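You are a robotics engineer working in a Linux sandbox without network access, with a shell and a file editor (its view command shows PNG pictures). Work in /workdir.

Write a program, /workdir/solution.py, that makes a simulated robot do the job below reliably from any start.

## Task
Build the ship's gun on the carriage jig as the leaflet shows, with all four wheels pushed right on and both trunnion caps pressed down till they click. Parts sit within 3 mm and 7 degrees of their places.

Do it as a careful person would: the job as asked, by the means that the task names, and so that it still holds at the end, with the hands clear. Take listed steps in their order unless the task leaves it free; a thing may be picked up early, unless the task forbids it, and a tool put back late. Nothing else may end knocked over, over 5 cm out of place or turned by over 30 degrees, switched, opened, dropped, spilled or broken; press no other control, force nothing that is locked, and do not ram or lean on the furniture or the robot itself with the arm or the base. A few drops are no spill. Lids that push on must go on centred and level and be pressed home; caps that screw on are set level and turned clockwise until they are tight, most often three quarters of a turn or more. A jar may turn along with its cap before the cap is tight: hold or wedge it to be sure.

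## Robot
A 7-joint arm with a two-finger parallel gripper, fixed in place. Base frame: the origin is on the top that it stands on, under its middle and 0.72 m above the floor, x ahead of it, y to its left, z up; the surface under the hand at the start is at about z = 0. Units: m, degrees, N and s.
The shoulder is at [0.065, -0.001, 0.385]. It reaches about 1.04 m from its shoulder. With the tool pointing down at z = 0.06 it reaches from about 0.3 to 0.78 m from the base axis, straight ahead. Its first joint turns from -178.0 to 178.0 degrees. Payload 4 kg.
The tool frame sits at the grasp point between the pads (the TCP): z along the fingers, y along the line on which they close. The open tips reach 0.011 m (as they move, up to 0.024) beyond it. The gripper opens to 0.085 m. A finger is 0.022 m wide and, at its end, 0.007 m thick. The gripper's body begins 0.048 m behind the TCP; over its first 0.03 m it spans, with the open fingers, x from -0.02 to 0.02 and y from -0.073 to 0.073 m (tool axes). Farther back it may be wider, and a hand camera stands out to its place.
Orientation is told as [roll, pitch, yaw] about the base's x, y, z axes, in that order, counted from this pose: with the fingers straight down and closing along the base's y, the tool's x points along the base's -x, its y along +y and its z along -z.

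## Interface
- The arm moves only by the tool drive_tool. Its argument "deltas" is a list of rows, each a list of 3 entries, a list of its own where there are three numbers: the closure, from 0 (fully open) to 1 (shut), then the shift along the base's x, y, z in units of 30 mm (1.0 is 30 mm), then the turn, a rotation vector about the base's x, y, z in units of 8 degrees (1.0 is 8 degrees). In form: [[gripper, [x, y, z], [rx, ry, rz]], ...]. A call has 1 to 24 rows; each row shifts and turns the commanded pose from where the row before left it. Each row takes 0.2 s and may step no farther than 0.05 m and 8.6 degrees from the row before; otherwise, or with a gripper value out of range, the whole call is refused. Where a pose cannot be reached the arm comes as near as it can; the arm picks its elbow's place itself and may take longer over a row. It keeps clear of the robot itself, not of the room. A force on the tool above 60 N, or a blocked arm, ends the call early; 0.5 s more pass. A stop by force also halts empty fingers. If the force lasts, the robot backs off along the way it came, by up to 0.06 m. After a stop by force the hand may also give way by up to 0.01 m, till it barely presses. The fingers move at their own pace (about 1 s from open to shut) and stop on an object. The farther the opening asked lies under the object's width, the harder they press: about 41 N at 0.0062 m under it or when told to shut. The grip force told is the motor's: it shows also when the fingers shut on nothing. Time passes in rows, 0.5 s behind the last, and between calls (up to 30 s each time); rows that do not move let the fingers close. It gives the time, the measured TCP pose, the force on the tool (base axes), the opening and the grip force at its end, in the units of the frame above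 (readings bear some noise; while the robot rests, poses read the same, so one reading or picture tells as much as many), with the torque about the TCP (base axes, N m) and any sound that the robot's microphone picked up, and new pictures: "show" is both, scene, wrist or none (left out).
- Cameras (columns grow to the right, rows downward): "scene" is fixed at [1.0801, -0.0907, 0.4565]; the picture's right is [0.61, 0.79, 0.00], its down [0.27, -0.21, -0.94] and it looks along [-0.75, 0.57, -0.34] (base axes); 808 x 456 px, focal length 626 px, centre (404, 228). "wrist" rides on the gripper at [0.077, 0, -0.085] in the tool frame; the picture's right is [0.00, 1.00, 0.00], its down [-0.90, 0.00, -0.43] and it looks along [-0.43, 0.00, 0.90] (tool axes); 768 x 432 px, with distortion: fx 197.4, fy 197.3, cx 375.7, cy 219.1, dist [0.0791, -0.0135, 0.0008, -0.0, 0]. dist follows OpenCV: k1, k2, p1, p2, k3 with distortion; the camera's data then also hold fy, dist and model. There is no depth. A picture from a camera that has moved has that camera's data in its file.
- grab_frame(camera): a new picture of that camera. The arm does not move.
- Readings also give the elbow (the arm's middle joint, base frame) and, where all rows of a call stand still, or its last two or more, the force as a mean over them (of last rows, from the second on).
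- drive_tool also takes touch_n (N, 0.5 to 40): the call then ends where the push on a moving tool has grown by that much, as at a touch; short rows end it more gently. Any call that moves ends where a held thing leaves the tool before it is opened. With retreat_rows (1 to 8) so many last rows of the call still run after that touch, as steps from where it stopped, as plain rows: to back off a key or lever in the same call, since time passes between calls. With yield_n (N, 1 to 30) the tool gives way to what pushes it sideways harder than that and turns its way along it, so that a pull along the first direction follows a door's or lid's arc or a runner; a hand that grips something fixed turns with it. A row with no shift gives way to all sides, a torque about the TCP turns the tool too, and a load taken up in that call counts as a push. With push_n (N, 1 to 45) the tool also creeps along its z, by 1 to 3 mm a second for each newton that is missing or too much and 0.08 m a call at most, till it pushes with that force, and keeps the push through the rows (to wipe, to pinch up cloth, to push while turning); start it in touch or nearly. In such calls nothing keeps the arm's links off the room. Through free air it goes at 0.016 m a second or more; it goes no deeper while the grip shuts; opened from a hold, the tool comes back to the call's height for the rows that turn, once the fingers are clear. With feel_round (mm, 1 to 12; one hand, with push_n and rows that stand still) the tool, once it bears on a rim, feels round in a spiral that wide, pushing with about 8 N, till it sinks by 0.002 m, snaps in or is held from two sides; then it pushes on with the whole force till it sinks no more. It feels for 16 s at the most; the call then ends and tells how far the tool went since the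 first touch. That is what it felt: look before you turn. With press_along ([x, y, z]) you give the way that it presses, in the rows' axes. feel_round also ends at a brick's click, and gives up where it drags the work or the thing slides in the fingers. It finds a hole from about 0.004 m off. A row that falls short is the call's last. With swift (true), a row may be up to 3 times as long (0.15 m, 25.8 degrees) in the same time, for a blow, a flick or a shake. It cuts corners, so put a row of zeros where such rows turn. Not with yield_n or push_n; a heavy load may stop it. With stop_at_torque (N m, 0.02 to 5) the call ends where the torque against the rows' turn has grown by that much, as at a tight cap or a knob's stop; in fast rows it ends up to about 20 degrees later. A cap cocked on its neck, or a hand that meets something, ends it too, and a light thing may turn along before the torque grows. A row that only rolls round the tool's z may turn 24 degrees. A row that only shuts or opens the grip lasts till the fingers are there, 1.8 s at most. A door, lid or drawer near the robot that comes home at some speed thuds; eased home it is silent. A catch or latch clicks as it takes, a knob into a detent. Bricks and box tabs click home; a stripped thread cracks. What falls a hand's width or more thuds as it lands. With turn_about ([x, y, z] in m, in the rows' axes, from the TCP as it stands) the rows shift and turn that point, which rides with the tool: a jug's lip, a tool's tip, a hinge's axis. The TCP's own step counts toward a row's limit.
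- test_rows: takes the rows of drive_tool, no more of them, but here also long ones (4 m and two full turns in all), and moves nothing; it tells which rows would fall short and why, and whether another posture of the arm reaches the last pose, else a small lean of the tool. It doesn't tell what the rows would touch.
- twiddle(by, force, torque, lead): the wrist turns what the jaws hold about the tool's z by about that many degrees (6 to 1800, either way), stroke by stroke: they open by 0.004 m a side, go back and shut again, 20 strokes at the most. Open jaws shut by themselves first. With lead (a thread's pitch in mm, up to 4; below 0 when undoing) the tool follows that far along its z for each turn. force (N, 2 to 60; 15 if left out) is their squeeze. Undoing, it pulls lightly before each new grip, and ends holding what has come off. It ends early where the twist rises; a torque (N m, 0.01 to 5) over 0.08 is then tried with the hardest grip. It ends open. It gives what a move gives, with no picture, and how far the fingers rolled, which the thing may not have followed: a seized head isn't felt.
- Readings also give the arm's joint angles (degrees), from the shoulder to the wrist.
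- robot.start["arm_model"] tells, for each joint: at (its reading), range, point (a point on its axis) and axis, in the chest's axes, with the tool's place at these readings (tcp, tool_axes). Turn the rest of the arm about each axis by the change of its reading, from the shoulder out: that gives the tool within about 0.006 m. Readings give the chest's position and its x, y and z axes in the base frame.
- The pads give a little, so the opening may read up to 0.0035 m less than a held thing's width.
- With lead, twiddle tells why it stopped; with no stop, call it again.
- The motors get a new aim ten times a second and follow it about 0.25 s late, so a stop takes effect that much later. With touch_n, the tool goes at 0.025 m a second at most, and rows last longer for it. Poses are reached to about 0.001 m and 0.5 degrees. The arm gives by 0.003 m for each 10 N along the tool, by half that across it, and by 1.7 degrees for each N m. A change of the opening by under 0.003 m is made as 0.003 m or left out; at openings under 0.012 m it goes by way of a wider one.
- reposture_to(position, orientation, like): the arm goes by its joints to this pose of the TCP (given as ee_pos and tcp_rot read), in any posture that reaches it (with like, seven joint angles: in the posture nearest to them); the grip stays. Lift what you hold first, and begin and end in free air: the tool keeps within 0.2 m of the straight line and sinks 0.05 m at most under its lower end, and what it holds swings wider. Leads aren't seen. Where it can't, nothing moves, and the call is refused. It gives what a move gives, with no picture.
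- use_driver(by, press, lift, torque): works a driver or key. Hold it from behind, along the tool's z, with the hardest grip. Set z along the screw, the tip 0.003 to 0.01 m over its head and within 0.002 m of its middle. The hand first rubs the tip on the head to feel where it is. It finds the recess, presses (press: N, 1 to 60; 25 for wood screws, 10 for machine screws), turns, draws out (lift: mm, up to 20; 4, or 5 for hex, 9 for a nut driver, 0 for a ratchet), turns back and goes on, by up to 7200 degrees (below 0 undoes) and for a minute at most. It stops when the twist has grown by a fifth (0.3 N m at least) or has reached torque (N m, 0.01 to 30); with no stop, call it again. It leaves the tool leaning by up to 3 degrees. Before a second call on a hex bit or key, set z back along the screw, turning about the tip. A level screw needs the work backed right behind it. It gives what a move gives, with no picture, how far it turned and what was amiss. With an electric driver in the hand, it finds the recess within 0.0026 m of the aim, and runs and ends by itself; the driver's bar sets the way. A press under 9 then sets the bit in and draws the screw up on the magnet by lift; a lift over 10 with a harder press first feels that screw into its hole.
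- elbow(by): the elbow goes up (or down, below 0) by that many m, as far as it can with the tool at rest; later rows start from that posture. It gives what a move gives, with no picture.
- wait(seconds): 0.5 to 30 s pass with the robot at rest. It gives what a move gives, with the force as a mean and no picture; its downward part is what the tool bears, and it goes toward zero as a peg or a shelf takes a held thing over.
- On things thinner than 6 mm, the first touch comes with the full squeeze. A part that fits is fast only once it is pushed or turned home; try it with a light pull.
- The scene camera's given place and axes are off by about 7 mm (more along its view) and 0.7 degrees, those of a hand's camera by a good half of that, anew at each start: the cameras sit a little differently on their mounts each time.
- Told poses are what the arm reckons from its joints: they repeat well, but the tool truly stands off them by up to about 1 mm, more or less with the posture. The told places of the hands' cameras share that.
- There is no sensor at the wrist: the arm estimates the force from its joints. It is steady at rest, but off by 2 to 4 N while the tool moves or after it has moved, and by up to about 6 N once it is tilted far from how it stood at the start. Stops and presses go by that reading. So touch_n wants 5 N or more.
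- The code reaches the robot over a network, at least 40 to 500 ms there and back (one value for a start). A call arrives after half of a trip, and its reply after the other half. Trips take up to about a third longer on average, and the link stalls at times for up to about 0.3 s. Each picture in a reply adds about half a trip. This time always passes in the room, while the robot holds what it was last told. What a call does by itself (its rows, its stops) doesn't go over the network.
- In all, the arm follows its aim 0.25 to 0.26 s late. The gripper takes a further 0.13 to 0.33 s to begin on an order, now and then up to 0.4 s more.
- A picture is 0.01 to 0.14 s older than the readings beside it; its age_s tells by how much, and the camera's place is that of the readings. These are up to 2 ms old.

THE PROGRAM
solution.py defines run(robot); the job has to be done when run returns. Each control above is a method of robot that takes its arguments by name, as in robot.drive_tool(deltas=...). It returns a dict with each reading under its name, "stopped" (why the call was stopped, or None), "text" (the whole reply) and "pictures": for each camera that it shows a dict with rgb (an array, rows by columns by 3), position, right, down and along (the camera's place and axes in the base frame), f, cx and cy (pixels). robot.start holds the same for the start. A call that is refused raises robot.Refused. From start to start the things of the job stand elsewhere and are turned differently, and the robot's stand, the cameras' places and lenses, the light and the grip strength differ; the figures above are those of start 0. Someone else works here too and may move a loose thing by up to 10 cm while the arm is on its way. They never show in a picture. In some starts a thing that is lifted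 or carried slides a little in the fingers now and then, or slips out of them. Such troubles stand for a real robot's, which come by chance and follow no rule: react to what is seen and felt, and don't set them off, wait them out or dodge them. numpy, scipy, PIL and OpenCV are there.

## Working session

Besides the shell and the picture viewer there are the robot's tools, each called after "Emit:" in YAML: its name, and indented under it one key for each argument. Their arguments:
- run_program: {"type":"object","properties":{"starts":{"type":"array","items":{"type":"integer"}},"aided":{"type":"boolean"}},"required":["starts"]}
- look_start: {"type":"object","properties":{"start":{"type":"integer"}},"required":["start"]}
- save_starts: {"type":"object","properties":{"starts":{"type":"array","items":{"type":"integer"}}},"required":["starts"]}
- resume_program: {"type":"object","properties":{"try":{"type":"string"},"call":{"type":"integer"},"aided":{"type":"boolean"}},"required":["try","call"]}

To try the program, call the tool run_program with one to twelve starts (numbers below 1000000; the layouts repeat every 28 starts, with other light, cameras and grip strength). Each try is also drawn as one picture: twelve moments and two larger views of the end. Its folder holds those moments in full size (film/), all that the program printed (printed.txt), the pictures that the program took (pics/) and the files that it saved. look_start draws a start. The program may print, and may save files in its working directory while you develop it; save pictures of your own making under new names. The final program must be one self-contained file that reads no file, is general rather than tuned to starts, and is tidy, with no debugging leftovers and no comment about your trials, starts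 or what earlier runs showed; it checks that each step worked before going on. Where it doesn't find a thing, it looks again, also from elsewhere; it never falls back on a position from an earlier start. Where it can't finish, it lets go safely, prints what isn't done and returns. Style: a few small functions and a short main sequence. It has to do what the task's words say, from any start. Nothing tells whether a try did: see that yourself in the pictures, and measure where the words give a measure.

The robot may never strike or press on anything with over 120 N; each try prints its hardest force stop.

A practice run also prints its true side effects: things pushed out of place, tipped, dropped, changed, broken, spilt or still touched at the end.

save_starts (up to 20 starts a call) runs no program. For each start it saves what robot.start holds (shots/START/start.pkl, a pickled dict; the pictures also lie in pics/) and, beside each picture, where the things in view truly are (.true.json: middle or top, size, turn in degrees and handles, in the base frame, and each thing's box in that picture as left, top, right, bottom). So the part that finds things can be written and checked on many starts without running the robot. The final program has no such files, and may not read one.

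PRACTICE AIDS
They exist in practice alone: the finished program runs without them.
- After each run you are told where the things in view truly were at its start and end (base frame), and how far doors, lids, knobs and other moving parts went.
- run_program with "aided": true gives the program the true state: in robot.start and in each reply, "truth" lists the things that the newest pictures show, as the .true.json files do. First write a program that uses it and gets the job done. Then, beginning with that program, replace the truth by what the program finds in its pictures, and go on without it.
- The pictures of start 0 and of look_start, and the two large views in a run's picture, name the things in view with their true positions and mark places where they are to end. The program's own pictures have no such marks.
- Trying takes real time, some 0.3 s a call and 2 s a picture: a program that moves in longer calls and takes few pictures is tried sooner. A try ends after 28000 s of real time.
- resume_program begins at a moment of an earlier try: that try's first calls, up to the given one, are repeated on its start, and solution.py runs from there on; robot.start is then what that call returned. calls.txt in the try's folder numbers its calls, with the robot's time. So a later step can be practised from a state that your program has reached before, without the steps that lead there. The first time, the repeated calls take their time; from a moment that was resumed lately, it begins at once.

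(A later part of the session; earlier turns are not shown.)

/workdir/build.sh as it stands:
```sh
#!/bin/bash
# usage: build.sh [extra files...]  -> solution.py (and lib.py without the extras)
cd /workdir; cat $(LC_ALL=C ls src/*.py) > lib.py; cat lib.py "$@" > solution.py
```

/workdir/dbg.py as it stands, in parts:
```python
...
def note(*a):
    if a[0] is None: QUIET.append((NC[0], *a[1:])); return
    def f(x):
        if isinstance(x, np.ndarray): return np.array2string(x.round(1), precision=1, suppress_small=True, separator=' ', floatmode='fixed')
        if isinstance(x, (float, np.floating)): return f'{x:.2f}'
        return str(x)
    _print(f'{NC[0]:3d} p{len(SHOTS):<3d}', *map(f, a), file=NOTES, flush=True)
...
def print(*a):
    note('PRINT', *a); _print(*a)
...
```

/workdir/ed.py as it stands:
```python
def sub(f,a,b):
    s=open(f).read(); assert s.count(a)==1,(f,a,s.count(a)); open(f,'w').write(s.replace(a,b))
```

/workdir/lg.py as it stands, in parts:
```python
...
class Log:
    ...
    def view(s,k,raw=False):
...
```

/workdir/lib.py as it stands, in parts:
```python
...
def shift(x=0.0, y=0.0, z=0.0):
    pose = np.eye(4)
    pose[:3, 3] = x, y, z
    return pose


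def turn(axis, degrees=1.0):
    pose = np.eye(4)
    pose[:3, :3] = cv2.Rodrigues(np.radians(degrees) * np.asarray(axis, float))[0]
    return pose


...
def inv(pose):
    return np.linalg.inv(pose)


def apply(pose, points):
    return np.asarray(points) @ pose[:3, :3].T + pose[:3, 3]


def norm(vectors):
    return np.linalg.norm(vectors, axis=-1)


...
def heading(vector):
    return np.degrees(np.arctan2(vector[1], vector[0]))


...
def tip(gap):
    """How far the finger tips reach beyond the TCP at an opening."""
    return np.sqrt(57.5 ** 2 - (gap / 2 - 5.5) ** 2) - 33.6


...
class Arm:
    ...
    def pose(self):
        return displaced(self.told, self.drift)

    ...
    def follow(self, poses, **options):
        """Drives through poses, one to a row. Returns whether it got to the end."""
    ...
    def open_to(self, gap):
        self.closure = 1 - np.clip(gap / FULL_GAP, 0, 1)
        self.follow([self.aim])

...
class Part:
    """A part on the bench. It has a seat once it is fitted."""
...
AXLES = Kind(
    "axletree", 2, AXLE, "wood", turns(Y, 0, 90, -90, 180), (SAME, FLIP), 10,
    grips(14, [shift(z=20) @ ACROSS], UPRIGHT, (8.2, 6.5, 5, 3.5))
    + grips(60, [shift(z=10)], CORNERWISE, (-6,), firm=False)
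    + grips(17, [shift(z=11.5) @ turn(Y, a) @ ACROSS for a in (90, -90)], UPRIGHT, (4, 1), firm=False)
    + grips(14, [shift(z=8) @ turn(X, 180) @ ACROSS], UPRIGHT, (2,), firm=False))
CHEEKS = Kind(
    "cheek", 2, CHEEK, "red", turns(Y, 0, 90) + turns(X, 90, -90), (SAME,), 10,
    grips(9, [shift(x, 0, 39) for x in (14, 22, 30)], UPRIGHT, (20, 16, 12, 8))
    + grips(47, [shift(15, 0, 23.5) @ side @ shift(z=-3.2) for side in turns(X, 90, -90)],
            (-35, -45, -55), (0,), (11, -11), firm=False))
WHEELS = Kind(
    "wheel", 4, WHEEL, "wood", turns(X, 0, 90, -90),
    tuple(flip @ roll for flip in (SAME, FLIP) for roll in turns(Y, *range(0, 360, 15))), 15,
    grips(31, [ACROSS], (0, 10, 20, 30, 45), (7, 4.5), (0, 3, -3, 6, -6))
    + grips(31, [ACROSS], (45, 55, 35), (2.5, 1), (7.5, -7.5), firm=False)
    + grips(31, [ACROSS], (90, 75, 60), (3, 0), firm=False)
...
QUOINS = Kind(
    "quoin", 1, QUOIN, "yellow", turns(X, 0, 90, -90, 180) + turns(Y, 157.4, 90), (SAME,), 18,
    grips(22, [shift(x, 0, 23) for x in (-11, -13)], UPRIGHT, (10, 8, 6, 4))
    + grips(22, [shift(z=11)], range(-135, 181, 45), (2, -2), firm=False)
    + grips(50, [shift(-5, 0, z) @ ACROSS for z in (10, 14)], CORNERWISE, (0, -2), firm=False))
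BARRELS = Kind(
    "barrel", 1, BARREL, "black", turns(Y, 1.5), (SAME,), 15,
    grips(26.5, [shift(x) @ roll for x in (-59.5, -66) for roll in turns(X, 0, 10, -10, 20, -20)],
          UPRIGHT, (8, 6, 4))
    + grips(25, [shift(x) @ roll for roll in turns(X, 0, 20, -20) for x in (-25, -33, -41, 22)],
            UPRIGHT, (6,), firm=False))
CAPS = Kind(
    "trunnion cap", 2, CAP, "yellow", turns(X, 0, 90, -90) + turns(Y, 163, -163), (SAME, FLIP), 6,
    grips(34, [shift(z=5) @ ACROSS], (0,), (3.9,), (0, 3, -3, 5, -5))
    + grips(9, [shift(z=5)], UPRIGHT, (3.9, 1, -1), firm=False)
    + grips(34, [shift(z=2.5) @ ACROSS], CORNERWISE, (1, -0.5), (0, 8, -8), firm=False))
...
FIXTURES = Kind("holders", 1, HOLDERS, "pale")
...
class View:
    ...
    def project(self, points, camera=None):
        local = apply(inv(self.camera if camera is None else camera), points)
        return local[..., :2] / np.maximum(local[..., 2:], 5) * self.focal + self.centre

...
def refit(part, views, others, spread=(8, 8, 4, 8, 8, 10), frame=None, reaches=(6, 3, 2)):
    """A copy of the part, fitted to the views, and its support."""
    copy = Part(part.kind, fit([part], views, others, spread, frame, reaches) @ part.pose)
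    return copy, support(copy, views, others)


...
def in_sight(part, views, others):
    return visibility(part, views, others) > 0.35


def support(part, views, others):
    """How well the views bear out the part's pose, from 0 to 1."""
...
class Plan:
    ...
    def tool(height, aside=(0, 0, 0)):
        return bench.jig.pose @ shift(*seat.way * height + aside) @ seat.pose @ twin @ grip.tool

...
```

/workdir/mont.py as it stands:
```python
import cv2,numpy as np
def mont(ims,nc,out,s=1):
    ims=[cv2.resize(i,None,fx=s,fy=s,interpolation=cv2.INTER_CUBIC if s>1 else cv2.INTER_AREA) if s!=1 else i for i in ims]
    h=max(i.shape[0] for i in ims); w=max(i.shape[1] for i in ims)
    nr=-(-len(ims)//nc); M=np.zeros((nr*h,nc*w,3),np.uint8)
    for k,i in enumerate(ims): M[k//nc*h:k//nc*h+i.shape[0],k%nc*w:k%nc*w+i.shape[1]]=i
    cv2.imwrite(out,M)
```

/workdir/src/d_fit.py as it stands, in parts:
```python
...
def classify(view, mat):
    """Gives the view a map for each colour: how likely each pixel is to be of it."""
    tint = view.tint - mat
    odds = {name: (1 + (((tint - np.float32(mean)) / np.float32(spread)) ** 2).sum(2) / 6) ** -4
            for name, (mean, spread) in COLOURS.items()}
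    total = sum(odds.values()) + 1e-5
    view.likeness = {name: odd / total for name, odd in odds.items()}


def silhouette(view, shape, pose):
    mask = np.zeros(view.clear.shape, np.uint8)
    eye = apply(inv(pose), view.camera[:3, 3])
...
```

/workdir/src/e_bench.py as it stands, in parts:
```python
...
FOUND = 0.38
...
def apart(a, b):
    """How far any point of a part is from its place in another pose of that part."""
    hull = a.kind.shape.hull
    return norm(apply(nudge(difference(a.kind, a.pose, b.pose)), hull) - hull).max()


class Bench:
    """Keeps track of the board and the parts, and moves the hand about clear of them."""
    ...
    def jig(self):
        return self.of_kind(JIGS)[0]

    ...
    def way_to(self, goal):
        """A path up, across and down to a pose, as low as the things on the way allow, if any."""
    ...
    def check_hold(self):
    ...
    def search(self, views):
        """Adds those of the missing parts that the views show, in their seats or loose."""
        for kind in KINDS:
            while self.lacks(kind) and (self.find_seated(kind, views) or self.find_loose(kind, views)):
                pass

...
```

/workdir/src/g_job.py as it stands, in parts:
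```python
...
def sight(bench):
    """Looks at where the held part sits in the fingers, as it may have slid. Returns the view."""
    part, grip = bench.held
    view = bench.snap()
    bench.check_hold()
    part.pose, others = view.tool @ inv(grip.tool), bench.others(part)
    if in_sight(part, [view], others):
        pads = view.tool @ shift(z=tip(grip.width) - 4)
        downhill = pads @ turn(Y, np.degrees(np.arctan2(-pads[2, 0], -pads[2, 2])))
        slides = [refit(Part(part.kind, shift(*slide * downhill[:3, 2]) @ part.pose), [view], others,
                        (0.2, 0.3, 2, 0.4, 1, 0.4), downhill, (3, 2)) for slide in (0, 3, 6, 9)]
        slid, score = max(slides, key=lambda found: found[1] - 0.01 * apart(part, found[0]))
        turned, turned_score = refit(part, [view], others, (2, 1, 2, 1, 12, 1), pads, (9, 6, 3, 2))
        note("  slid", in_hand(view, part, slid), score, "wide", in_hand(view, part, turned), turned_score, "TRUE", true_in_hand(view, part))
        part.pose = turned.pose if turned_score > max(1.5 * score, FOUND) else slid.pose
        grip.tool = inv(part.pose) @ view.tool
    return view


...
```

View /workdir/v/a.png

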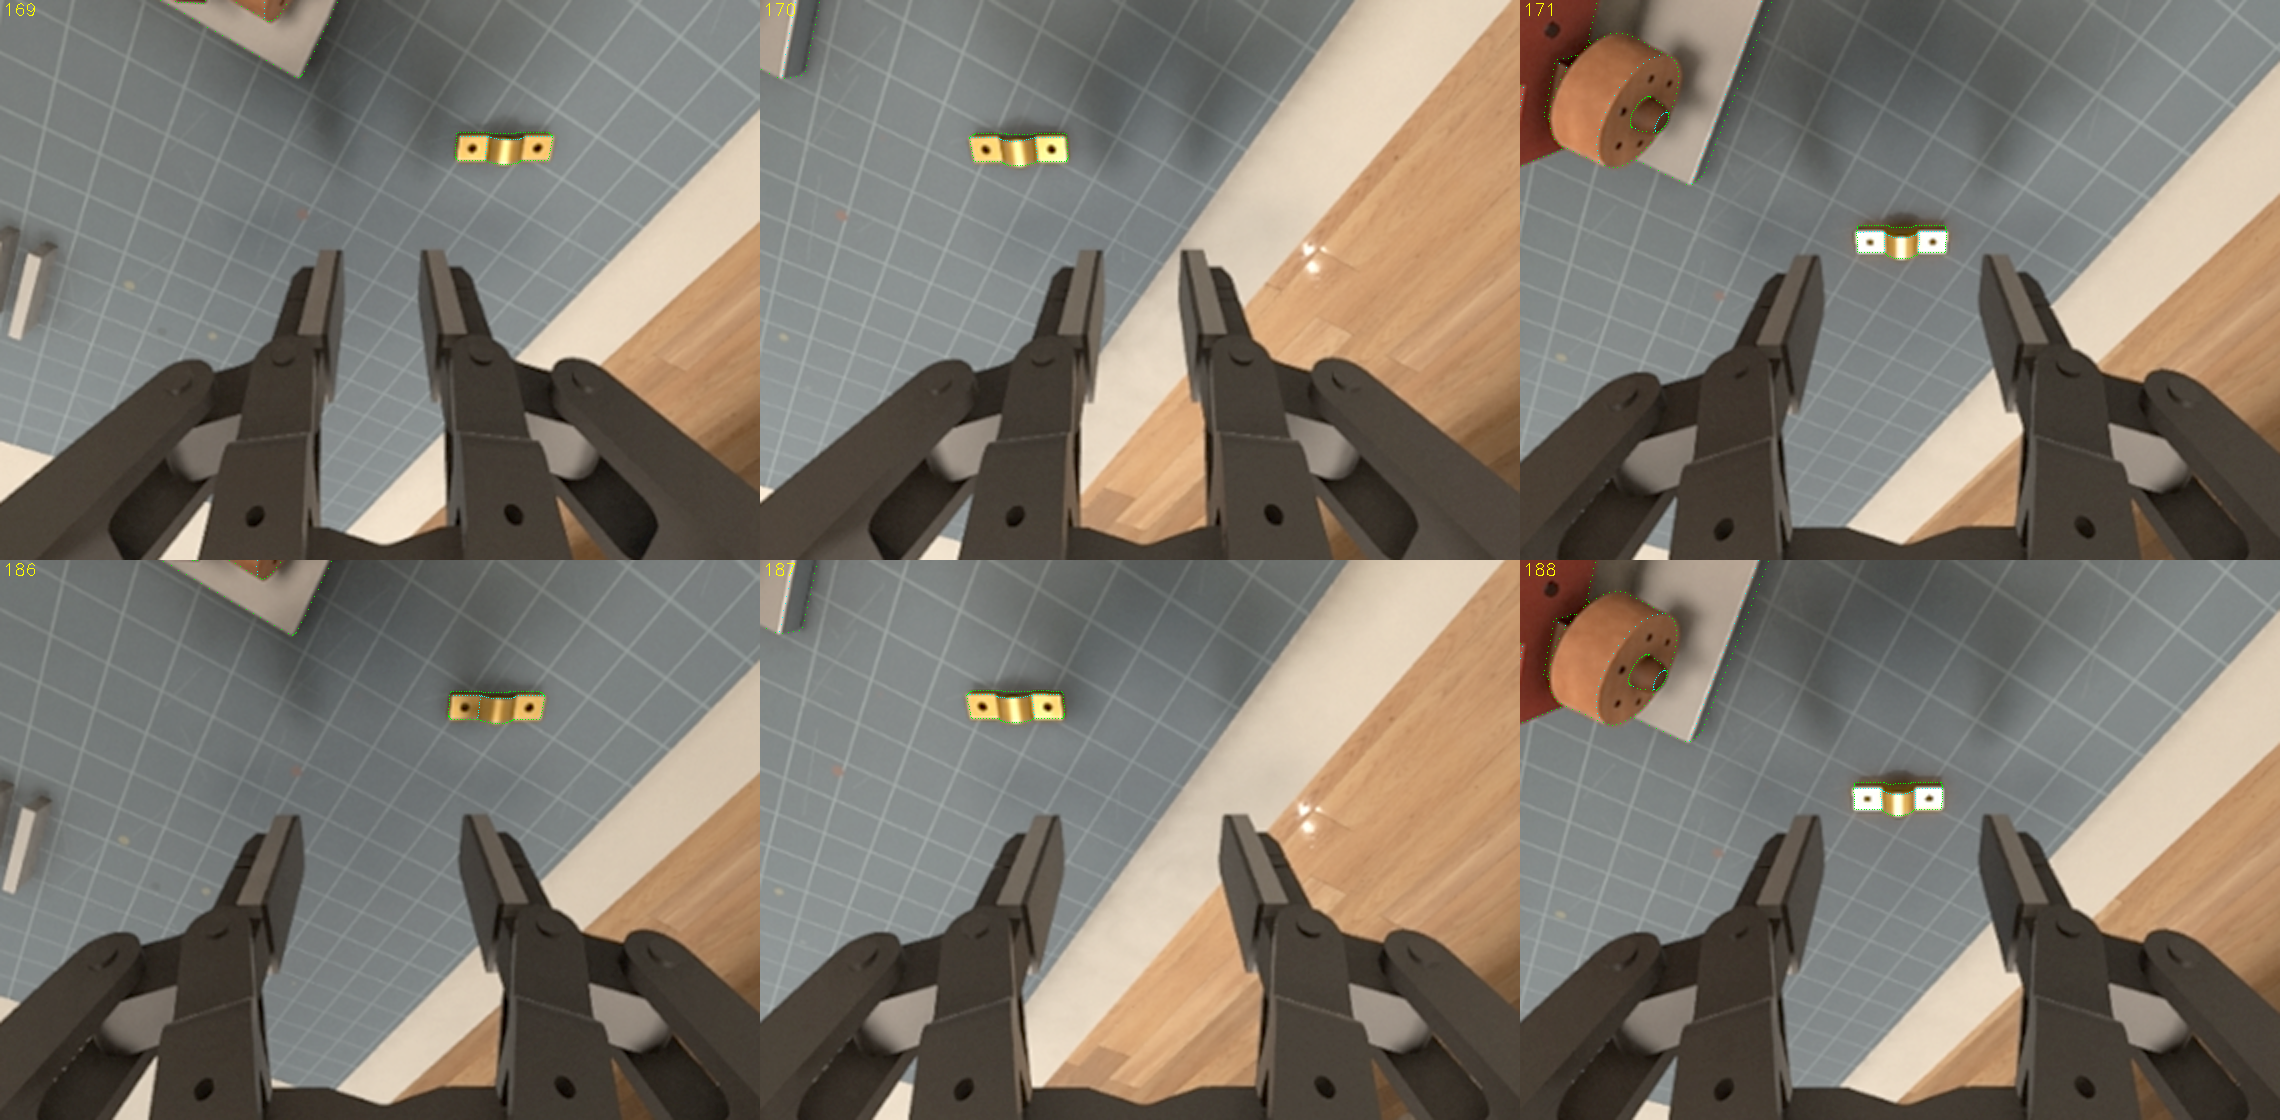

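```bash
cd /workdir && export OMP_NUM_THREADS=1 OPENBLAS_NUM_THREADS=1 && python3 - <<'E'
from lg import *
L=Log('028_start39')
v=L.view(171); cap=[p for p in v.parts if p.kind is CAPS and p.seat is None][0]
u=v.project(cap.middle).round().astype(int)
print(v.rgb[u[1]+1,u[0]-24:u[0]+1:2].round().astype(int).tolist())
print(v.likeness['yellow'][u[1]+1,u[0]-24:u[0]+1:2].round(2))
import glob
for r in sorted(glob.glob('runs/028_start*')+glob.glob('runs/025_start*')):
    L=Log(r[5:]); c=[]
    for h in L.shots[::3]:
        im=cv2.imdecode(h['pic']['rgb'],1); c.append((im.min(2)>225).sum())
    print(r, np.percentile(c,[50,90,100]).astype(int))
E
```

```text
[[94, 82, 68], [244, 233, 208], [255, 255, 251], [257, 258, 243], [87, 63, 27], [141, 124, 89], [255, 255, 245], [255, 255, 243], [201, 163, 108], [155, 100, 29], [173, 117, 39], [250, 216, 147], [255, 255, 230]]
[0.03 0.01 0.01 0.01 0.68 0.02 0.01 0.01 0.62 0.99 0.99 0.59 0.03]
runs/025_start1 [0 0 0]
runs/025_start10 [ 0 26 98]
runs/025_start14 [   65  1000 44756]
runs/025_start15 [0 0 2]
runs/025_start17 [ 0  2 43]
runs/025_start19 [ 0  7 44]
runs/025_start2 [ 7490 45834 52516]
runs/025_start3 [ 0  9 40]
runs/025_start5 [  0  62 379]
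runs/025_start9 [ 0  0 39]
runs/028_start28 [  0   0 146]
runs/028_start32 [ 0  0 20]
runs/028_start34 [   0    0 1511]
runs/028_start35 [ 0 24 77]
runs/028_start36 [0 0 0]
runs/028_start39 [   3  197 9629]
runs/028_start40 [   41  8780 27856]
runs/028_start41 [ 0  0 23]
runs/028_start44 [ 0  0 17]
runs/028_start46 [   0   92 2079]
runs/028_start48 [ 14 143 985]
runs/028_start49 [   18  2362 31051]
```

```bash
cd /workdir && export OMP_NUM_THREADS=1 OPENBLAS_NUM_THREADS=1 && cat > t_glare.py <<'E'
from lg import *
def glare(view):
    bright = (view.rgb.min(2) > 215).astype(np.float32)
    spots = cv2.morphologyEx(bright, cv2.MORPH_TOPHAT, np.ones((25, 25)))
    view.likeness["yellow"] = np.maximum(view.likeness["yellow"], spots * cv2.dilate(view.likeness["yellow"], np.ones((21, 21))))
for r in sys.argv[1:]:
    L=Log(r); out=[]
    for k in range(12,len(L.shots)):
        h=L.shots[k]; im=cv2.imdecode(h['pic']['rgb'],1)
        if (im.min(2)>215).sum()<30: continue
        v=L.view(k); ys=[p for p in v.parts if p.kind.colour=='yellow' and norm(p.middle-v.camera[:3,3])<260]
        oth=lambda p:[Part(FIXTURES,L.board)]+[q for q in v.parts if q is not p]
        ys=[p for p in ys if in_sight(p,[v],oth(p))]
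        a=[support(p,[v],oth(p)) for p in ys]; glare(v); b=[support(p,[v],oth(p)) for p in ys]
        out+=[(k,p.kind.name[:5],round(float(x),2),round(float(y),2)) for p,x,y in zip(ys,a,b) if abs(x-y)>0.03]
    print(r,out)
E
(python3 t_glare.py 028_start39 025_start2 028_start48 025_start14 > v/g1.txt &  python3 t_glare.py 028_start49 028_start40 028_start46 028_start34 > v/g2.txt; wait); cat v/g1.txt v/g2.txt
```

```text
028_start39 [(151, 'trunn', 0.52, 0.62), (171, 'trunn', 0.18, 0.57), (188, 'trunn', 0.17, 0.56), (220, 'trunn', 0.12, 0.16)]
025_start2 [(17, 'trunn', 0.48, 0.53), (66, 'trunn', 0.58, 0.67), (113, 'trunn', 0.49, 0.54), (115, 'trunn', 0.27, 0.31), (123, 'trunn', 0.18, 0.34), (129, 'trunn', 0.36, 0.4), (131, 'trunn', 0.38, 0.43), (143, 'trunn', 0.12, 0.28), (144, 'trunn', 0.49, 0.58)]
028_start48 [(116, 'trunn', 0.25, 0.42)]
025_start14 [(102, 'trunn', 0.25, 0.45), (111, 'trunn', 0.5, 0.63), (132, 'trunn', 0.21, 0.24), (150, 'trunn', 0.19, 0.26), (163, 'trunn', 0.09, 0.17), (179, 'trunn', 0.0, 0.05), (189, 'trunn', 0.0, 0.05), (199, 'trunn', 0.0, 0.05)]
028_start49 [(42, 'trunn', 0.57, 0.64), (101, 'trunn', 0.23, 0.32), (103, 'trunn', 0.31, 0.5), (104, 'trunn', 0.34, 0.48), (108, 'trunn', 0.12, 0.19), (148, 'trunn', 0.41, 0.69), (150, 'trunn', 0.11, 0.16), (151, 'trunn', 0.37, 0.4)]
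028_start40 [(17, 'trunn', 0.35, 0.43), (51, 'trunn', 0.52, 0.6), (59, 'trunn', 0.53, 0.6), (62, 'trunn', 0.27, 0.3), (133, 'trunn', 0.03, 0.11)]
028_start46 [(99, 'trunn', 0.23, 0.31), (117, 'trunn', 0.35, 0.44)]
028_start34 [(147, 'trunn', 0.15, 0.25), (149, 'trunn', 0.16, 0.2), (150, 'trunn', 0.5, 0.56)]
```

```bash
cd /workdir && python3 - <<'E'
from ed import sub
sub('src/d_fit.py','''    """Gives the view a map for each colour: how likely each pixel is to be of it."""
''','''    """Gives the view a map for each colour: how likely each pixel is to be of it.

    Small white spots next to yellow are glare on the brass.
    """
''')
sub('src/d_fit.py','''    view.likeness = {name: odd / total for name, odd in odds.items()}
''','''    view.likeness = {name: odd / total for name, odd in odds.items()}
    spots = cv2.morphologyEx(np.float32(view.rgb.min(2) > 215), cv2.MORPH_TOPHAT, np.ones((25, 25)))
    yellow = view.likeness["yellow"]
    view.likeness["yellow"] = np.maximum(yellow, spots * cv2.dilate(yellow, np.ones((21, 21))))
''')
E
python3 - <<'E'
import re,glob,numpy as np
for f in sorted(glob.glob('/workdir/runs/02[58]_start*/x_notes.txt')):
    kind=None
    for l in open(f):
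        m=re.search(r'picked ([a-z ]+) \[',l)
        if m: kind=m[1]
        m=re.search(r'slid \[(.*?)\] ([\d.]+) wide \[(.*?)\] ([\d.]+) TRUE \[(.*?)\]',l)
        if m:
            s,w,t=(np.array(m[i].split(),float) for i in (1,3,5))
            if np.linalg.norm(s[:3])>2.5 or abs(s[4])>3 or float(m[2])<0.35 or float(m[4])>1.12*float(m[2]) or np.linalg.norm(t[:3]-s[:3]*0)>3 and 0:
                print(f.split('/')[3][2:],kind,l.strip()[4:])
E
```

```text
5_start1 trunnion cap p112   slid [-0.3  0.2  0.1 -0.1 -0.8  0.1] 0.66 wide [-1.8  0.2  2.8 -0.1 -8.4  0.1] 0.83 TRUE [ 0.0  0.1 -0.8  0.7]
5_start1 trunnion cap p127   slid [-0.3  0.2  0.1 -0.1 -0.9  0.1] 0.58 wide [ -2.6   0.3   3.9  -0.2 -10.5   0.2] 0.83 TRUE [ 0.2  0.2 -0.4  0.7]
5_start10 trunnion cap p99    slid [-0.3  0.2  0.1 -0.1 -0.9  0.1] 0.57 wide [-2.1  0.3  1.6 -0.1  0.3  0.2] 0.65 TRUE [-0.0 -0.0 -0.3 -0.2]
5_start14 axletree 16    slid [ 0.1  0.2  3.0 -0.0 -0.6  0.0] 0.67 wide [ 0.4  0.2  2.5 -0.1 -0.4 -0.0] 0.68 TRUE [ 0.6 -0.3  3.0 -0.3]
5_start14 trunnion cap p169   slid [ 0.3 -0.0 -0.7 -0.0 -0.5  0.0] 0.03 wide [ 1.5 -1.2  3.4  0.8 13.6 -0.7] 0.40 TRUE [  2.3   0.6   1.6 -21.7]
5_start15 barrel p92    slid [-0.1  0.3  2.2  0.0  2.2 -0.1] 0.46 wide [ 0.1  0.1  4.5 -0.2  4.1  0.1] 0.56 TRUE [ 0.4 -0.3  4.0  3.7]
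5_start15 barrel p93    slid [ 0.0 -0.2  2.6 -0.1  1.3  0.1] 0.50 wide [ 0.2 -0.2  2.4 -0.2  2.2  0.2] 0.57 TRUE [ 0.3 -0.5  2.1  1.9]
5_start17 barrel p105   slid [0.6 0.1 1.0 0.0 0.7 0.0] 0.12 wide [ 3.7  0.7  5.6  0.1  4.9 -0.3] 0.24 TRUE [4.4 0.6 6.2 5.9]
5_start17 barrel p106   slid [ 0.9  0.2  1.5 -0.0  1.3 -0.0] 0.14 wide [ 2.6 -0.0  4.0  0.2  3.6  0.2] 0.23 TRUE [4.4 0.6 5.6 5.8]
5_start19 trunnion cap p118   slid [-0.1 -0.0 -1.5  0.0 -0.3  0.0] 0.48 wide [-0.3 -0.1 -0.7 -0.0 -9.8  0.0] 0.61 TRUE [ 1.6 -0.3 -2.7  9.9]
5_start19 trunnion cap p119   slid [ 0.0 -0.0  0.3  0.0 -0.9 -0.1] 0.55 wide [ 0.5 -0.0 -0.2  0.0 -8.5 -0.1] 0.70 TRUE [ 0.9  0.2 -0.8  9.7]
5_start2 barrel p106   slid [-0.3  0.3  6.1 -0.0 -0.2  0.0] 0.38 wide [-0.9  0.0  7.7 -0.1 -7.3 -0.5] 0.52 TRUE [-0.7  0.1  7.3  9.0]
5_start2 barrel p107   slid [-0.7 -0.4  4.7  0.1 -2.3 -0.4] 0.49 wide [-0.9 -0.4  3.5  0.1 -4.7 -0.5] 0.50 TRUE [-0.4 -0.8  1.8  8.9]
5_start5 barrel p94    slid [-0.2  0.4  3.2  0.0 -0.0  0.1] 0.54 wide [-0.4  0.5  2.8 -0.1 -2.7  0.1] 0.59 TRUE [1.9 0.4 1.6 3.7]
5_start5 trunnion cap p102   slid [-0.6  0.1  1.1 -0.0 -0.8  0.0] 0.45 wide [-1.5  0.1  1.0  0.0  4.3 -0.0] 0.60 TRUE [-0.2 -0.6 -0.3 -0.3]
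8_start28 axletree 24    slid [-0.1  0.2  3.3  0.0 -0.4 -0.0] 0.58 wide [-0.2  0.2  3.3  0.3 -0.5 -0.1] 0.58 TRUE [ 0.2 -0.2  2.5 -0.4]
8_start28 wheel p48    slid [ 0.1 -0.0  0.5 -0.0 -0.5 -0.0] 0.28 wide [-0.4  0.1  0.2  0.0 -9.9  0.3] 0.65 TRUE [-1.0 -0.2  0.6 10.0]
8_start28 quoin p84    slid [ 0.5  0.2 -0.0 -0.1  1.3  0.0] 0.66 wide [ 1.4  0.3 -1.3 -0.4  1.2 -0.2] 0.79 TRUE [ 0.9 -0.2 -0.3 -0.3]
8_start28 barrel p92    slid [-0.1 -0.5  6.0  0.0 -0.8 -0.6] 0.34 wide [-0.6 -0.1 10.0 -0.1 -9.7 -0.4] 0.47 TRUE [-0.4 -0.0 10.7 10.8]
8_start28 barrel p93    slid [-0.1 -0.0  0.3  0.0 -0.3 -0.0] 0.32 wide [-0.7 -0.2  5.5  0.1 -6.5  0.8] 0.37 TRUE [-0.0 -0.2  4.2  9.7]
8_start32 cheek p43    slid [ 0.0 -0.1  3.7  0.0 -0.1 -0.0] 0.75 wide [ 0.0 -0.1  3.7  0.1 -0.2  0.0] 0.75 TRUE [-0.1 -0.0  3.9 -0.1]
8_start34 quoin p100   slid [ 0.3  0.2  0.2 -0.0  0.7 -0.1] 0.65 wide [ 1.3  0.3 -1.4 -0.1  0.7 -0.2] 0.74 TRUE [ 0.3  0.6 -0.1  0.5]
8_start34 trunnion cap p142   slid [ 0.1  0.1 -0.3 -0.0 -0.4 -0.0] 0.64 wide [ 2.5  0.1 -3.4  0.2 -1.6 -0.2] 0.74 TRUE [-0.1  0.1 -0.6 -0.2]
8_start35 barrel p92    slid [-0.2  0.4  8.6 -0.0 -1.1  0.3] 0.34 wide [-1.6 -0.1 10.5 -0.0 -9.9 -0.4] 0.57 TRUE [-0.7 -0.7 10.0 13.0]
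8_start35 trunnion cap p100   slid [-0.1  0.1  0.2 -0.1 -0.3  0.1] 0.73 wide [-1.6  0.0  3.1 -0.1 -7.8  0.1] 0.85 TRUE [ 0.2 -0.4 -0.4 -0.3]
8_start39 cheek p39    slid [-0.0  0.3 12.1 -0.1  0.6  0.0] 0.46 wide [-1.2  0.7  4.7  0.1  2.9 -0.4] 0.26 TRUE [-0.7  0.2 15.7  1.9]
8_start39 cheek p40    slid [ 0.0  0.0  2.8 -0.1  0.9  0.0] 0.55 wide [-0.7  0.0  3.4 -0.1  0.9  0.0] 0.62 TRUE [-0.9 -0.2  4.0  0.8]
8_start40 barrel p99    slid [ 0.7 -0.3  5.6 -0.0 -1.2 -0.4] 0.33 wide [ -0.1   0.5  12.8  -0.1 -11.4   0.3] 0.55 TRUE [ 1.1 -0.2 11.4 12.2]
8_start41 wheel p49    slid [-0.1  0.0  0.2  0.0  0.2 -0.0] 0.30 wide [ 0.2  0.1 -0.3  0.0 -0.1 -0.2] 0.30 TRUE [-0.7 -0.4  0.2  0.9]
8_start41 barrel p92    slid [ 0.2  0.2  0.4  0.0 -0.3  0.1] 0.26 wide [-1.5  1.3 10.4  0.4 -7.7  1.0] 0.35 TRUE [ 4.3  1.3 11.4 12.6]
8_start41 barrel p93    slid [ 0.1  0.1  0.2  0.0 -0.2  0.1] 0.22 wide [-0.4  1.4 11.1  0.3 -9.1  1.0] 0.34 TRUE [ 4.0  1.5 10.8 11.6]
8_start41 trunnion cap p135   slid [-0.3  0.1  0.1 -0.0 -0.8  0.0] 0.62 wide [-2.0  0.1  2.7 -0.0 -5.5  0.0] 0.79 TRUE [ 0.3 -0.2 -0.6 -0.3]
8_start44 barrel p93    slid [-0.0  0.2  0.7  0.1 -0.5 -0.1] 0.41 wide [-0.3  0.4  0.7  0.2 -0.4 -0.3] 0.47 TRUE [0.5 0.2 1.6 3.5]
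8_start46 trunnion cap p104   slid [-0.1  0.0  0.6 -0.0  0.0  0.0] 0.48 wide [-2.0 -0.1  3.1 -0.0 -1.2 -0.0] 0.55 TRUE [ 0.8 -0.5 -0.4 -0.1]
8_start46 trunnion cap p115   slid [-0.1 -0.0 -0.2  0.0  0.5 -0.0] 0.56 wide [-1.4  0.1  1.6  0.1  0.6 -0.0] 0.65 TRUE [ 0.3  0.2 -0.1 -0.2]
8_start46 trunnion cap p123   slid [ 0.1 -0.0 -0.1  0.0 -0.3 -0.0] 0.66 wide [ 2.3 -0.0 -3.0  0.3 -1.3 -0.2] 0.74 TRUE [ 1.1 -0.2 -0.4 -0.4]
8_start49 trunnion cap p99    slid [-0.9  0.2  1.7 -0.1 -1.1  0.1] 0.61 wide [-1.3  0.2  1.8 -0.1  0.0  0.1] 0.70 TRUE [ 0.7 -0.3 -0.3 -0.4]
```

```bash
cd /workdir && export OMP_NUM_THREADS=1 OPENBLAS_NUM_THREADS=1 && cat > t_sight.py <<'E'
from lg import *
TRUE_NAMES = {'axletree': 'axletree', 'cheek': 'carriage cheek', 'wheel': 'carriage wheel', 'quoin': 'quoin', 'barrel': 'gun barrel', 'trunnion cap': 'trunnion cap'}
def err(L,view,part):
    T = view.truth; B = L.board
    T = T['things'] if isinstance(T, dict) else T
    T = [t for t in T or [] if t['name'] == TRUE_NAMES[part.kind.name]]
    if not T: return np.full(4,np.nan)
    c = B[:3, 3].copy(); yaw = round(heading(B[:3, 0]) / 45) * 45
    c[:2] = {135: (523, -43), 45: (488, 78)}.get(yaw, np.round(c[:2] / 10) * 10)
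    M = B @ inv(shift(*c) @ turn(Z, yaw))
    t = min(T, key=lambda t: norm(np.array(t['centre']) * 1000 - part.middle))
    return np.r_[view.tool[:3, :3].T @ (apply(M, np.array(t['centre']) * 1000) - part.middle), t['tilt'] - np.degrees(np.arccos(min(1, part.pose[2, 2])))]
def old(view,part,others,width):
    pads = view.tool @ shift(z=tip(width) - 4)
    downhill = pads @ turn(Y, np.degrees(np.arctan2(-pads[2, 0], -pads[2, 2])))
    slides = [refit(Part(part.kind, shift(*slide * downhill[:3, 2]) @ part.pose), [view], others,
                    (0.2, 0.3, 2, 0.4, 1, 0.4), downhill, (3, 2)) for slide in (0, 3, 6, 9)]
    slid, score = max(slides, key=lambda found: found[1] - 0.01 * apart(part, found[0]))
    turned, turned_score = refit(part, [view], others, (2, 1, 2, 1, 12, 1), pads, (9, 6, 3, 2))
    return (turned,turned_score) if turned_score > max(1.5 * score, FOUND) else (slid,score)
def new(view,part,others,width):
    pads = view.tool @ shift(z=tip(width) - 4)
    downhill = pads @ turn(Y, np.degrees(np.arctan2(-pads[2, 0], -pads[2, 2])))
    slides = [refit(Part(part.kind, shift(*slide * downhill[:3, 2]) @ part.pose), [view], others,
                    (0.2, 0.3, 2, 0.4, 1, 0.4), downhill, (3, 2)) for slide in range(0, 16, 3)]
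    slid, score = max(slides, key=lambda found: found[1] - 0.01 * apart(part, found[0]))
    pivots = [refit(Part(part.kind, pads @ turn(Y, pitch) @ inv(pads) @ part.pose), [view], others, (2, 1, 2, 1, 8, 1), pads, (9, 6, 3, 2)) for pitch in (0, 8, -8)]
    turned, turned_score = max(pivots, key=lambda found: found[1])
    return (turned,turned_score) if turned_score > max((1.5 if part.kind is CAPS else 1.15) * score, 0.2) else (slid,score)
f=lambda x:np.array2string(x.round(1),suppress_small=True)
for r in sys.argv[1:]:
    L=Log(r)
    for k,h in enumerate(L.shots):
        if not h['held']: continue
        v=L.view(k); part=v.parts[v.held[0]]; others=[Part(FIXTURES,L.board)]+[q for q in v.parts if q is not part]
        if not in_sight(part,[v],others): continue
        a,sa=old(v,part,others,v.held[2]); b,sb=new(v,part,others,v.held[2])
        ea,eb=err(L,v,a),err(L,v,b)
        if apart(a,b)>0.3 or norm(ea[:3])>2.5: print(r,k,part.kind.name,'old',f(ea),round(sa,2),'new',f(eb),round(sb,2),flush=True)
E
(python3 t_sight.py 028_start{28,32,34,35,36,39,40,41,44,46,48} > v/g1.txt &  python3 t_sight.py 028_start49 025_start{1,2,3,5,9,10,14,15,17,19} > v/g2.txt; wait); cat v/g1.txt v/g2.txt
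```

```text
028_start28 83 quoin old [ 0.4 -0.3 -0.3 -1.5] 0.66 new [-0.5 -0.5  0.9 -1.5] 0.79
028_start28 91 barrel old [-0.3  0.4  4.6 10.1] 0.34 new [0.2 0.1 0.7 1.2] 0.47
028_start28 92 barrel old [ 0.1 -0.2  3.9  9.6] 0.32 new [ 0.6 -0.4  0.3  1.2] 0.42
028_start39 38 cheek old [-0.7 -0.1  3.7  1.3] 0.46 new [-0.8 -0.1  0.9  0.5] 0.54
028_start41 91 barrel old [ 4.1  1.2 10.9 12.4] 0.26 new [ 1.1 -0.2 -1.   0.8] 0.48
028_start41 92 barrel old [ 3.9  1.4 10.6 11.5] 0.22 new [ 1.1  0.1 -1.9 -0.3] 0.41
028_start44 92 barrel old [0.5 0.  0.8 3.8] 0.41 new [ 0.8 -0.2  0.8  3.7] 0.48
028_start49 98 trunnion cap old [ 1.5 -0.4 -2.  -1.4] 0.61 new [ 1.5 -0.4 -2.  -1.4] 0.61
025_start2 105 barrel old [-0.4 -0.2  1.2  8.7] 0.38 new [ 0.7  0.1 -0.5  1.9] 0.52
025_start2 106 barrel old [ 0.3 -0.4 -2.8  6.8] 0.49 new [ 0.3 -0.4 -2.8  6.8] 0.49
025_start5 93 barrel old [ 2.  -0.  -1.6  3.8] 0.54 new [ 2.  -0.  -1.6  3.8] 0.54
025_start5 94 barrel old [ 1.5 -0.5 -2.9  3.5] 0.51 new [ 1.5 -0.5 -2.9  3.5] 0.51
025_start10 98 trunnion cap old [ 0.3 -0.2 -0.3 -1. ] 0.57 new [ 3.  -0.3 -4.2 -7.4] 0.86
025_start14 168 trunnion cap old [  0.9   1.8  -1.8 -35.3] 0.4 new [-1.7  0.4  1.7 -4. ] 0.7
025_start15 91 barrel old [ 0.5 -0.6  1.8  1.6] 0.46 new [ 0.3 -0.4 -0.5 -0.4] 0.56
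025_start17 104 barrel old [3.8 0.5 5.2 5.3] 0.12 new [ 0.4 -0.3  0.3  0.8] 0.25
025_start17 105 barrel old [3.4 0.4 4.  4.8] 0.14 new [1.7 0.6 1.6 2.5] 0.23
```

```bash
cd /workdir && python3 - <<'E'
from ed import sub
sub('src/g_job.py','''    """Looks at where the held part sits in the fingers, as it may have slid. Returns the view."""
''','''    """Looks at where the held part sits in the fingers, and returns the view.

    Any part may slide downhill. The barrel is held behind its balance, and so may also droop.
    """
''')
sub('src/g_job.py','''downhill, (3, 2)) for slide in (0, 3, 6, 9)]''','''downhill, (3, 2)) for slide in range(0, 16, 3)]''')
sub('src/g_job.py','''        turned, turned_score = refit(part, [view], others, (2, 1, 2, 1, 12, 1), pads, (9, 6, 3, 2))
''','''        pitches, margin = ((0, 8, -8), 1.05) if part.kind is BARRELS else ((0,), 1.5)
        pivots = [refit(Part(part.kind, pads @ turn(Y, pitch) @ inv(pads) @ part.pose), [view], others,
                        (2, 1, 2, 1, 10, 1), pads, (9, 6, 3, 2)) for pitch in pitches]
        turned, turned_score = max(pivots, key=lambda found: found[1])
''')
sub('src/g_job.py','''turned_score > max(1.5 * score, FOUND)''','''turned_score > max(margin * score, FOUND / 2)''')
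E
./build.sh dbg.py && python3 -c "import solution"
```

```text
(no output)
```

```bash
cd /workdir && for f in runs/*/x_notes.txt runs/*/printed.txt; do grep -q "left the tool" $f && { echo "== $f"; grep -B3 -A1 "left the tool" $f | cut -c1-150; }; done 2>/dev/null | head -90
```

```text
== runs/020_start12/x_notes.txt
208 p64    stays [ 0.2 -0.1  0.0] 0.00
213 p66    jig [-0.0  0.0  0.0] 0.71 1
213 p66  PRINT the front right wheel did not go in
214 p66  !! [0.3587, 0.5388, 0.1366] [-0.1, 0.3, 0.4] stopped in row 8: the held thing left the tool; the commanded pose is now the measured one 
214 p66  HEARD 'thud'
--
331 p113   slid [ 0.1  0.0 -0.1 -0.0  0.2  0.0] 0.69 wide [ 0.8  0.0 -1.0  0.0 -0.6  0.0] 0.71 TRUE [-0.5  0.3  0.4 24.8]
331 p113   stays [ 0.2 -0.2 -0.1] 0.00
336 p115   jig [-0.0  0.0 -0.0] 0.73 1
337 p115 !! [0.3554, 0.4821, 0.0596] [0.1, 0.5, 1.0] stopped in row 13: the held thing left the tool; the commanded pose is now the measured on 
337 p115 PRINT the wheel slipped out of the fingers
--
381 p133   slid [ 0.1  0.0 -0.1 -0.0  0.3  0.0] 0.73 wide [ 0.7 -0.0 -0.9  0.0 -0.4  0.0] 0.75 TRUE [-0.4 -0.0  0.3  0.8]
381 p133   stays [0.1 0.1 0.1] 0.00
386 p135   jig [ 0.0  0.0 -0.0] 0.72 1
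387 p135 !! [0.3539, 0.4834, 0.0778] [-0.9, 0.0, 0.4] stopped in row 12: the held thing left the tool; the commanded pose is now the measured on 
387 p135 HEARD 'thud'
== runs/020_start15/x_notes.txt
286 p101 ['jig', 'cheek*', 'cheek*', 'barrel', 'quoin', 'trunnion cap', 'trunnion cap', 'axletree*', 'axletree*', 'wheel', 'wheel', 'wheel', 'wheel']
286 p101 plan front right wheel 1.89 [ -0.0   8.8 -15.3   7.9  -7.9  89.8] 45 45
298 p105 picked wheel [-0.1 -0.2 -0.1 -0.1 -0.1 -0.3] 30.70 30.30
300 p105 !! [0.523, 0.0181, 0.0592] [1.7, 0.4, -0.3] stopped in row 7: the held thing left the tool; the commanded pose is now the measured one 
300 p105 PRINT the wheel slipped out of the fingers
== runs/020_start4/x_notes.txt
480 p179   jig [0.0 0.0 0.1] 0.72 1
482 p180   slid [ 0.0  0.0 -0.0 -0.0  0.1  0.0] 0.78 wide [ 0.3  0.0 -0.4  0.0 -0.2  0.0] 0.78 TRUE [-0.1  0.0  0.2  2.7]
482 p180   stays [-0.0  0.0 -0.2] 0.00
483 p180 !! [0.3562, 0.4812, 0.1093] [-0.7, 1.2, -1.5] stopped in row 3: the held thing left the tool; the commanded pose is now the measured one 
487 p182   jig [ 0.0  0.0 -0.0] 0.72 1
== runs/020_start6/x_notes.txt
545 p197   stays [-0.0 -0.3 -0.2] 0.00
550 p199   jig [-0.0 -0.0  0.0] 0.73 1
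550 p199 PRINT the front right wheel did not go in
551 p199 !! [0.3267, 0.4369, 0.1076] [-2.6, 0.6, -0.5] stopped in row 13: the held thing left the tool; the commanded pose is now the measured on 
551 p199 PRINT the wheel slipped out of the fingers
== runs/021_start12/x_notes.txt
221 p68    check rear right wheel [ 0.5 -0.0 -0.1 -0.0  0.0 -0.2] apart 0.54 seated 0.70 free 0.79
221 p68  plan front left wheel 2.48 [ -0.0   9.2 -17.8   7.9   7.9 -89.8] 45 45
236 p72  picked wheel [-0.0 -0.4  0.3  0.2 -0.3 -0.1] 30.70 38.60
238 p72  !! [0.2593, 0.5244, 0.1615] [-0.8, 0.3, -0.7] stopped in row 5: the held thing left the tool; the commanded pose is now the measured one 
238 p72  PRINT the wheel slipped out of the fingers
--
303 p96    slid [ 0.2  0.3  0.2 -0.2  0.1 -0.0] 0.66 wide [ 1.0  0.3 -0.8  0.0 -0.3  0.0] 0.69 TRUE [  0.3   0.8   0.9 178.9]
310 p98  plan rear left wheel 1.47 [  0.0  -6.0 -16.6   0.0   0.0  90.0] 45 45
324 p102 picked wheel [ 0.4  0.2 -0.1 -0.2  0.1 -0.3] 30.70 38.80
326 p102 !! [0.4053, 0.4306, 0.1602] [1.1, -0.2, 0.0] stopped in row 10: the held thing left the tool; the commanded pose is now the measured on 
326 p102 HEARD 'thud'
--
348 p112 ['jig', 'cheek*', 'cheek*', 'barrel', 'quoin', 'trunnion cap', 'trunnion cap', 'axletree*', 'axletree*', 'wheel*', 'wheel*', 'wheel*', 'wheel
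348 p112 regrip wheel 7.71 [ -0.0  22.8  -6.8  42.9 -42.9  82.4] 45 45
360 p116 picked wheel [ 0.4 -0.5 -0.4 -0.1 -0.3  0.0] 30.70 38.90
362 p116 !! [0.3647, 0.51, 0.0878] [-0.7, -0.3, 1.9] stopped in row 13: the held thing left the tool; the commanded pose is now the measured on 
362 p116 PRINT the wheel slipped out of the fingers
--
464 p150   check quoin [-0.2 -0.5  0.6 -0.6  0.2 -0.4] apart 0.96 seated 0.69 free 0.78
464 p150 plan barrel 7.30 [ 59.5   6.8 -18.8  20.0   0.0   0.0] 35.50 32.50
476 p154 picked barrel [-0.4 -0.9 -0.2 -0.1  0.1  0.3] 27.20 38.50
477 p154 !! [0.1507, 0.2848, 0.0636] [-1.2, -0.6, 0.6] stopped in row 2: the held thing left the tool; the commanded pose is now the measured one 
477 p154 PRINT the barrel slipped out of the fingers
== runs/021_start15/x_notes.txt
 54 p19    check front axletree [ 0.0  0.1  0.0 -0.0 -0.1 -0.2] apart 0.20 seated 0.74 free 0.74
 54 p19  plan rear axletree 3.66 [ -0.0   5.0 -38.8  11.8  11.8 -89.4] 28 28
 69 p23  picked axletree [-0.0  0.7  0.1 -0.1  0.1 -0.1] 14.00 29.50
 71 p23  !! [0.539, -0.1127, 0.116] [2.1, 1.1, -0.5] stopped in row 20: the held thing left the tool; the commanded pose is now the measured on 
 71 p23  PRINT the axletree slipped out of the fingers
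== runs/021_start2/x_notes.txt
398 p124   stays [ 0.0 -0.0 -0.0] 0.56
400 p124   at [ 0.4 -0.1  7.1] [ 0.1 -1.0 -1.8]
401 p124 PRINT the trunnion cap slipped out of the fingers
403 p124 !! [0.2298, 0.486, 0.1353] [-0.3, -1.3, -2.8] stopped in row 1: the held thing left the tool; the commanded pose is now the measured one 
424 p134   jig [-0.1  0.1 -0.3] 0.43 1
== runs/021_start6/x_notes.txt
432 p128   press 11 [ 0.4  0.5 -0.6] [ 0.5 -3.6 17.1]
433 p128 regrip trunnion cap 3.11 [ -3.3   0.0 -28.3   0.0   8.0   0.0] 23 23
446 p132 picked trunnion cap [-0.4 -0.1  0.3 -0.2  0.2 -0.2] 8.80 36.80
448 p132 !! [0.3248, 0.4382, 0.0581] [-1.2, 0.4, 0.7] stopped in row 17: the held thing left the tool; the commanded pose is now the measured on 
448 p132 PRINT the trunnion cap slipped out of the fingers
== runs/025_start9/x_notes.txt
248 p74    check front left wheel [ 0.3 -0.1 -0.0 -0.7  0.0 -0.1] apart 0.48 seated 0.72 free 0.74
248 p74  plan rear left wheel 2.31 [ -0.0   9.1 -17.2   7.9   7.9 -89.8] 45 45
260 p78  picked wheel [ 0.3 -0.2 -0.1 -0.2  0.3  0.1] 31.00 37.00
261 p78  !! [0.2596, 0.5266, 0.0623] [1.6, -1.5, -0.1] stopped in row 2: the held thing left the tool; the commanded pose is 
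262 p78  PRINT the wheel slipped out of the fingers
--
363 p112   check quoin [-0.5 -0.3  1.0 -0.0 -0.0 -0.0] apart 1.20 seated 0.75 free 0.82
363 p112 plan barrel 2.38 [ 59.5   3.0 -17.1  10.0   0.0   0.0] 40.50 40.50
375 p116 picked barrel [ 0.6 -0.6  0.1  0.1 -0.1  0.1] 26.60 38.20
377 p116 !! [0.4574, 0.3367, 0.1613] [0.7, -0.2, 0.2] stopped in row 7: the held thing left the tool; the commanded pose is 
378 p116 PRINT the barrel slipped out of the fingers
```

```bash
cd /workdir && cat > drop.py <<'E'

DROP = {}
_travel = Bench.travel
def travel(self, goal):
    if not DROP:
        DROP['rng'] = rng = np.random.default_rng(int(self.arm.robot.start['pictures']['scene']['rgb'].sum()))
        for kind, p in ((CHEEKS, .8), (AXLES, .35), (WHEELS, .3), (QUOINS, .45), (BARRELS, .45), (CAPS, .45)):
            DROP[kind] = int(rng.integers(kind.count)) + 1 if rng.random() < p else 0
        note('drops', {k.name: v for k, v in DROP.items() if k != 'rng'})
    if self.held and DROP.get('last') is not self.held[1]:
        DROP['last'] = self.held[1]; kind = self.held[0].kind
        DROP[kind] -= 1
        if DROP[kind] == 0:
            arm = self.arm; path = self.way_to(goal)
            if path:
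                k = int(DROP['rng'].integers(len(path)))
                arm.follow(path[:k + 1]); closure = arm.closure
                note('DROP', kind.name, k, len(path), apply(inv(self.jig.pose), arm.pose[:3, 3]))
                arm.open_to(arm.gap + 8); arm.closure = closure; arm.follow([arm.aim])
                self.check_hold()
    _travel(self, goal)
Bench.travel = travel
E
./build.sh dbg.py drop.py && python3 -c "import solution" && mkdir -p old/src_032 && cp src/*.py old/src_032/
```

```text
(no output)
```

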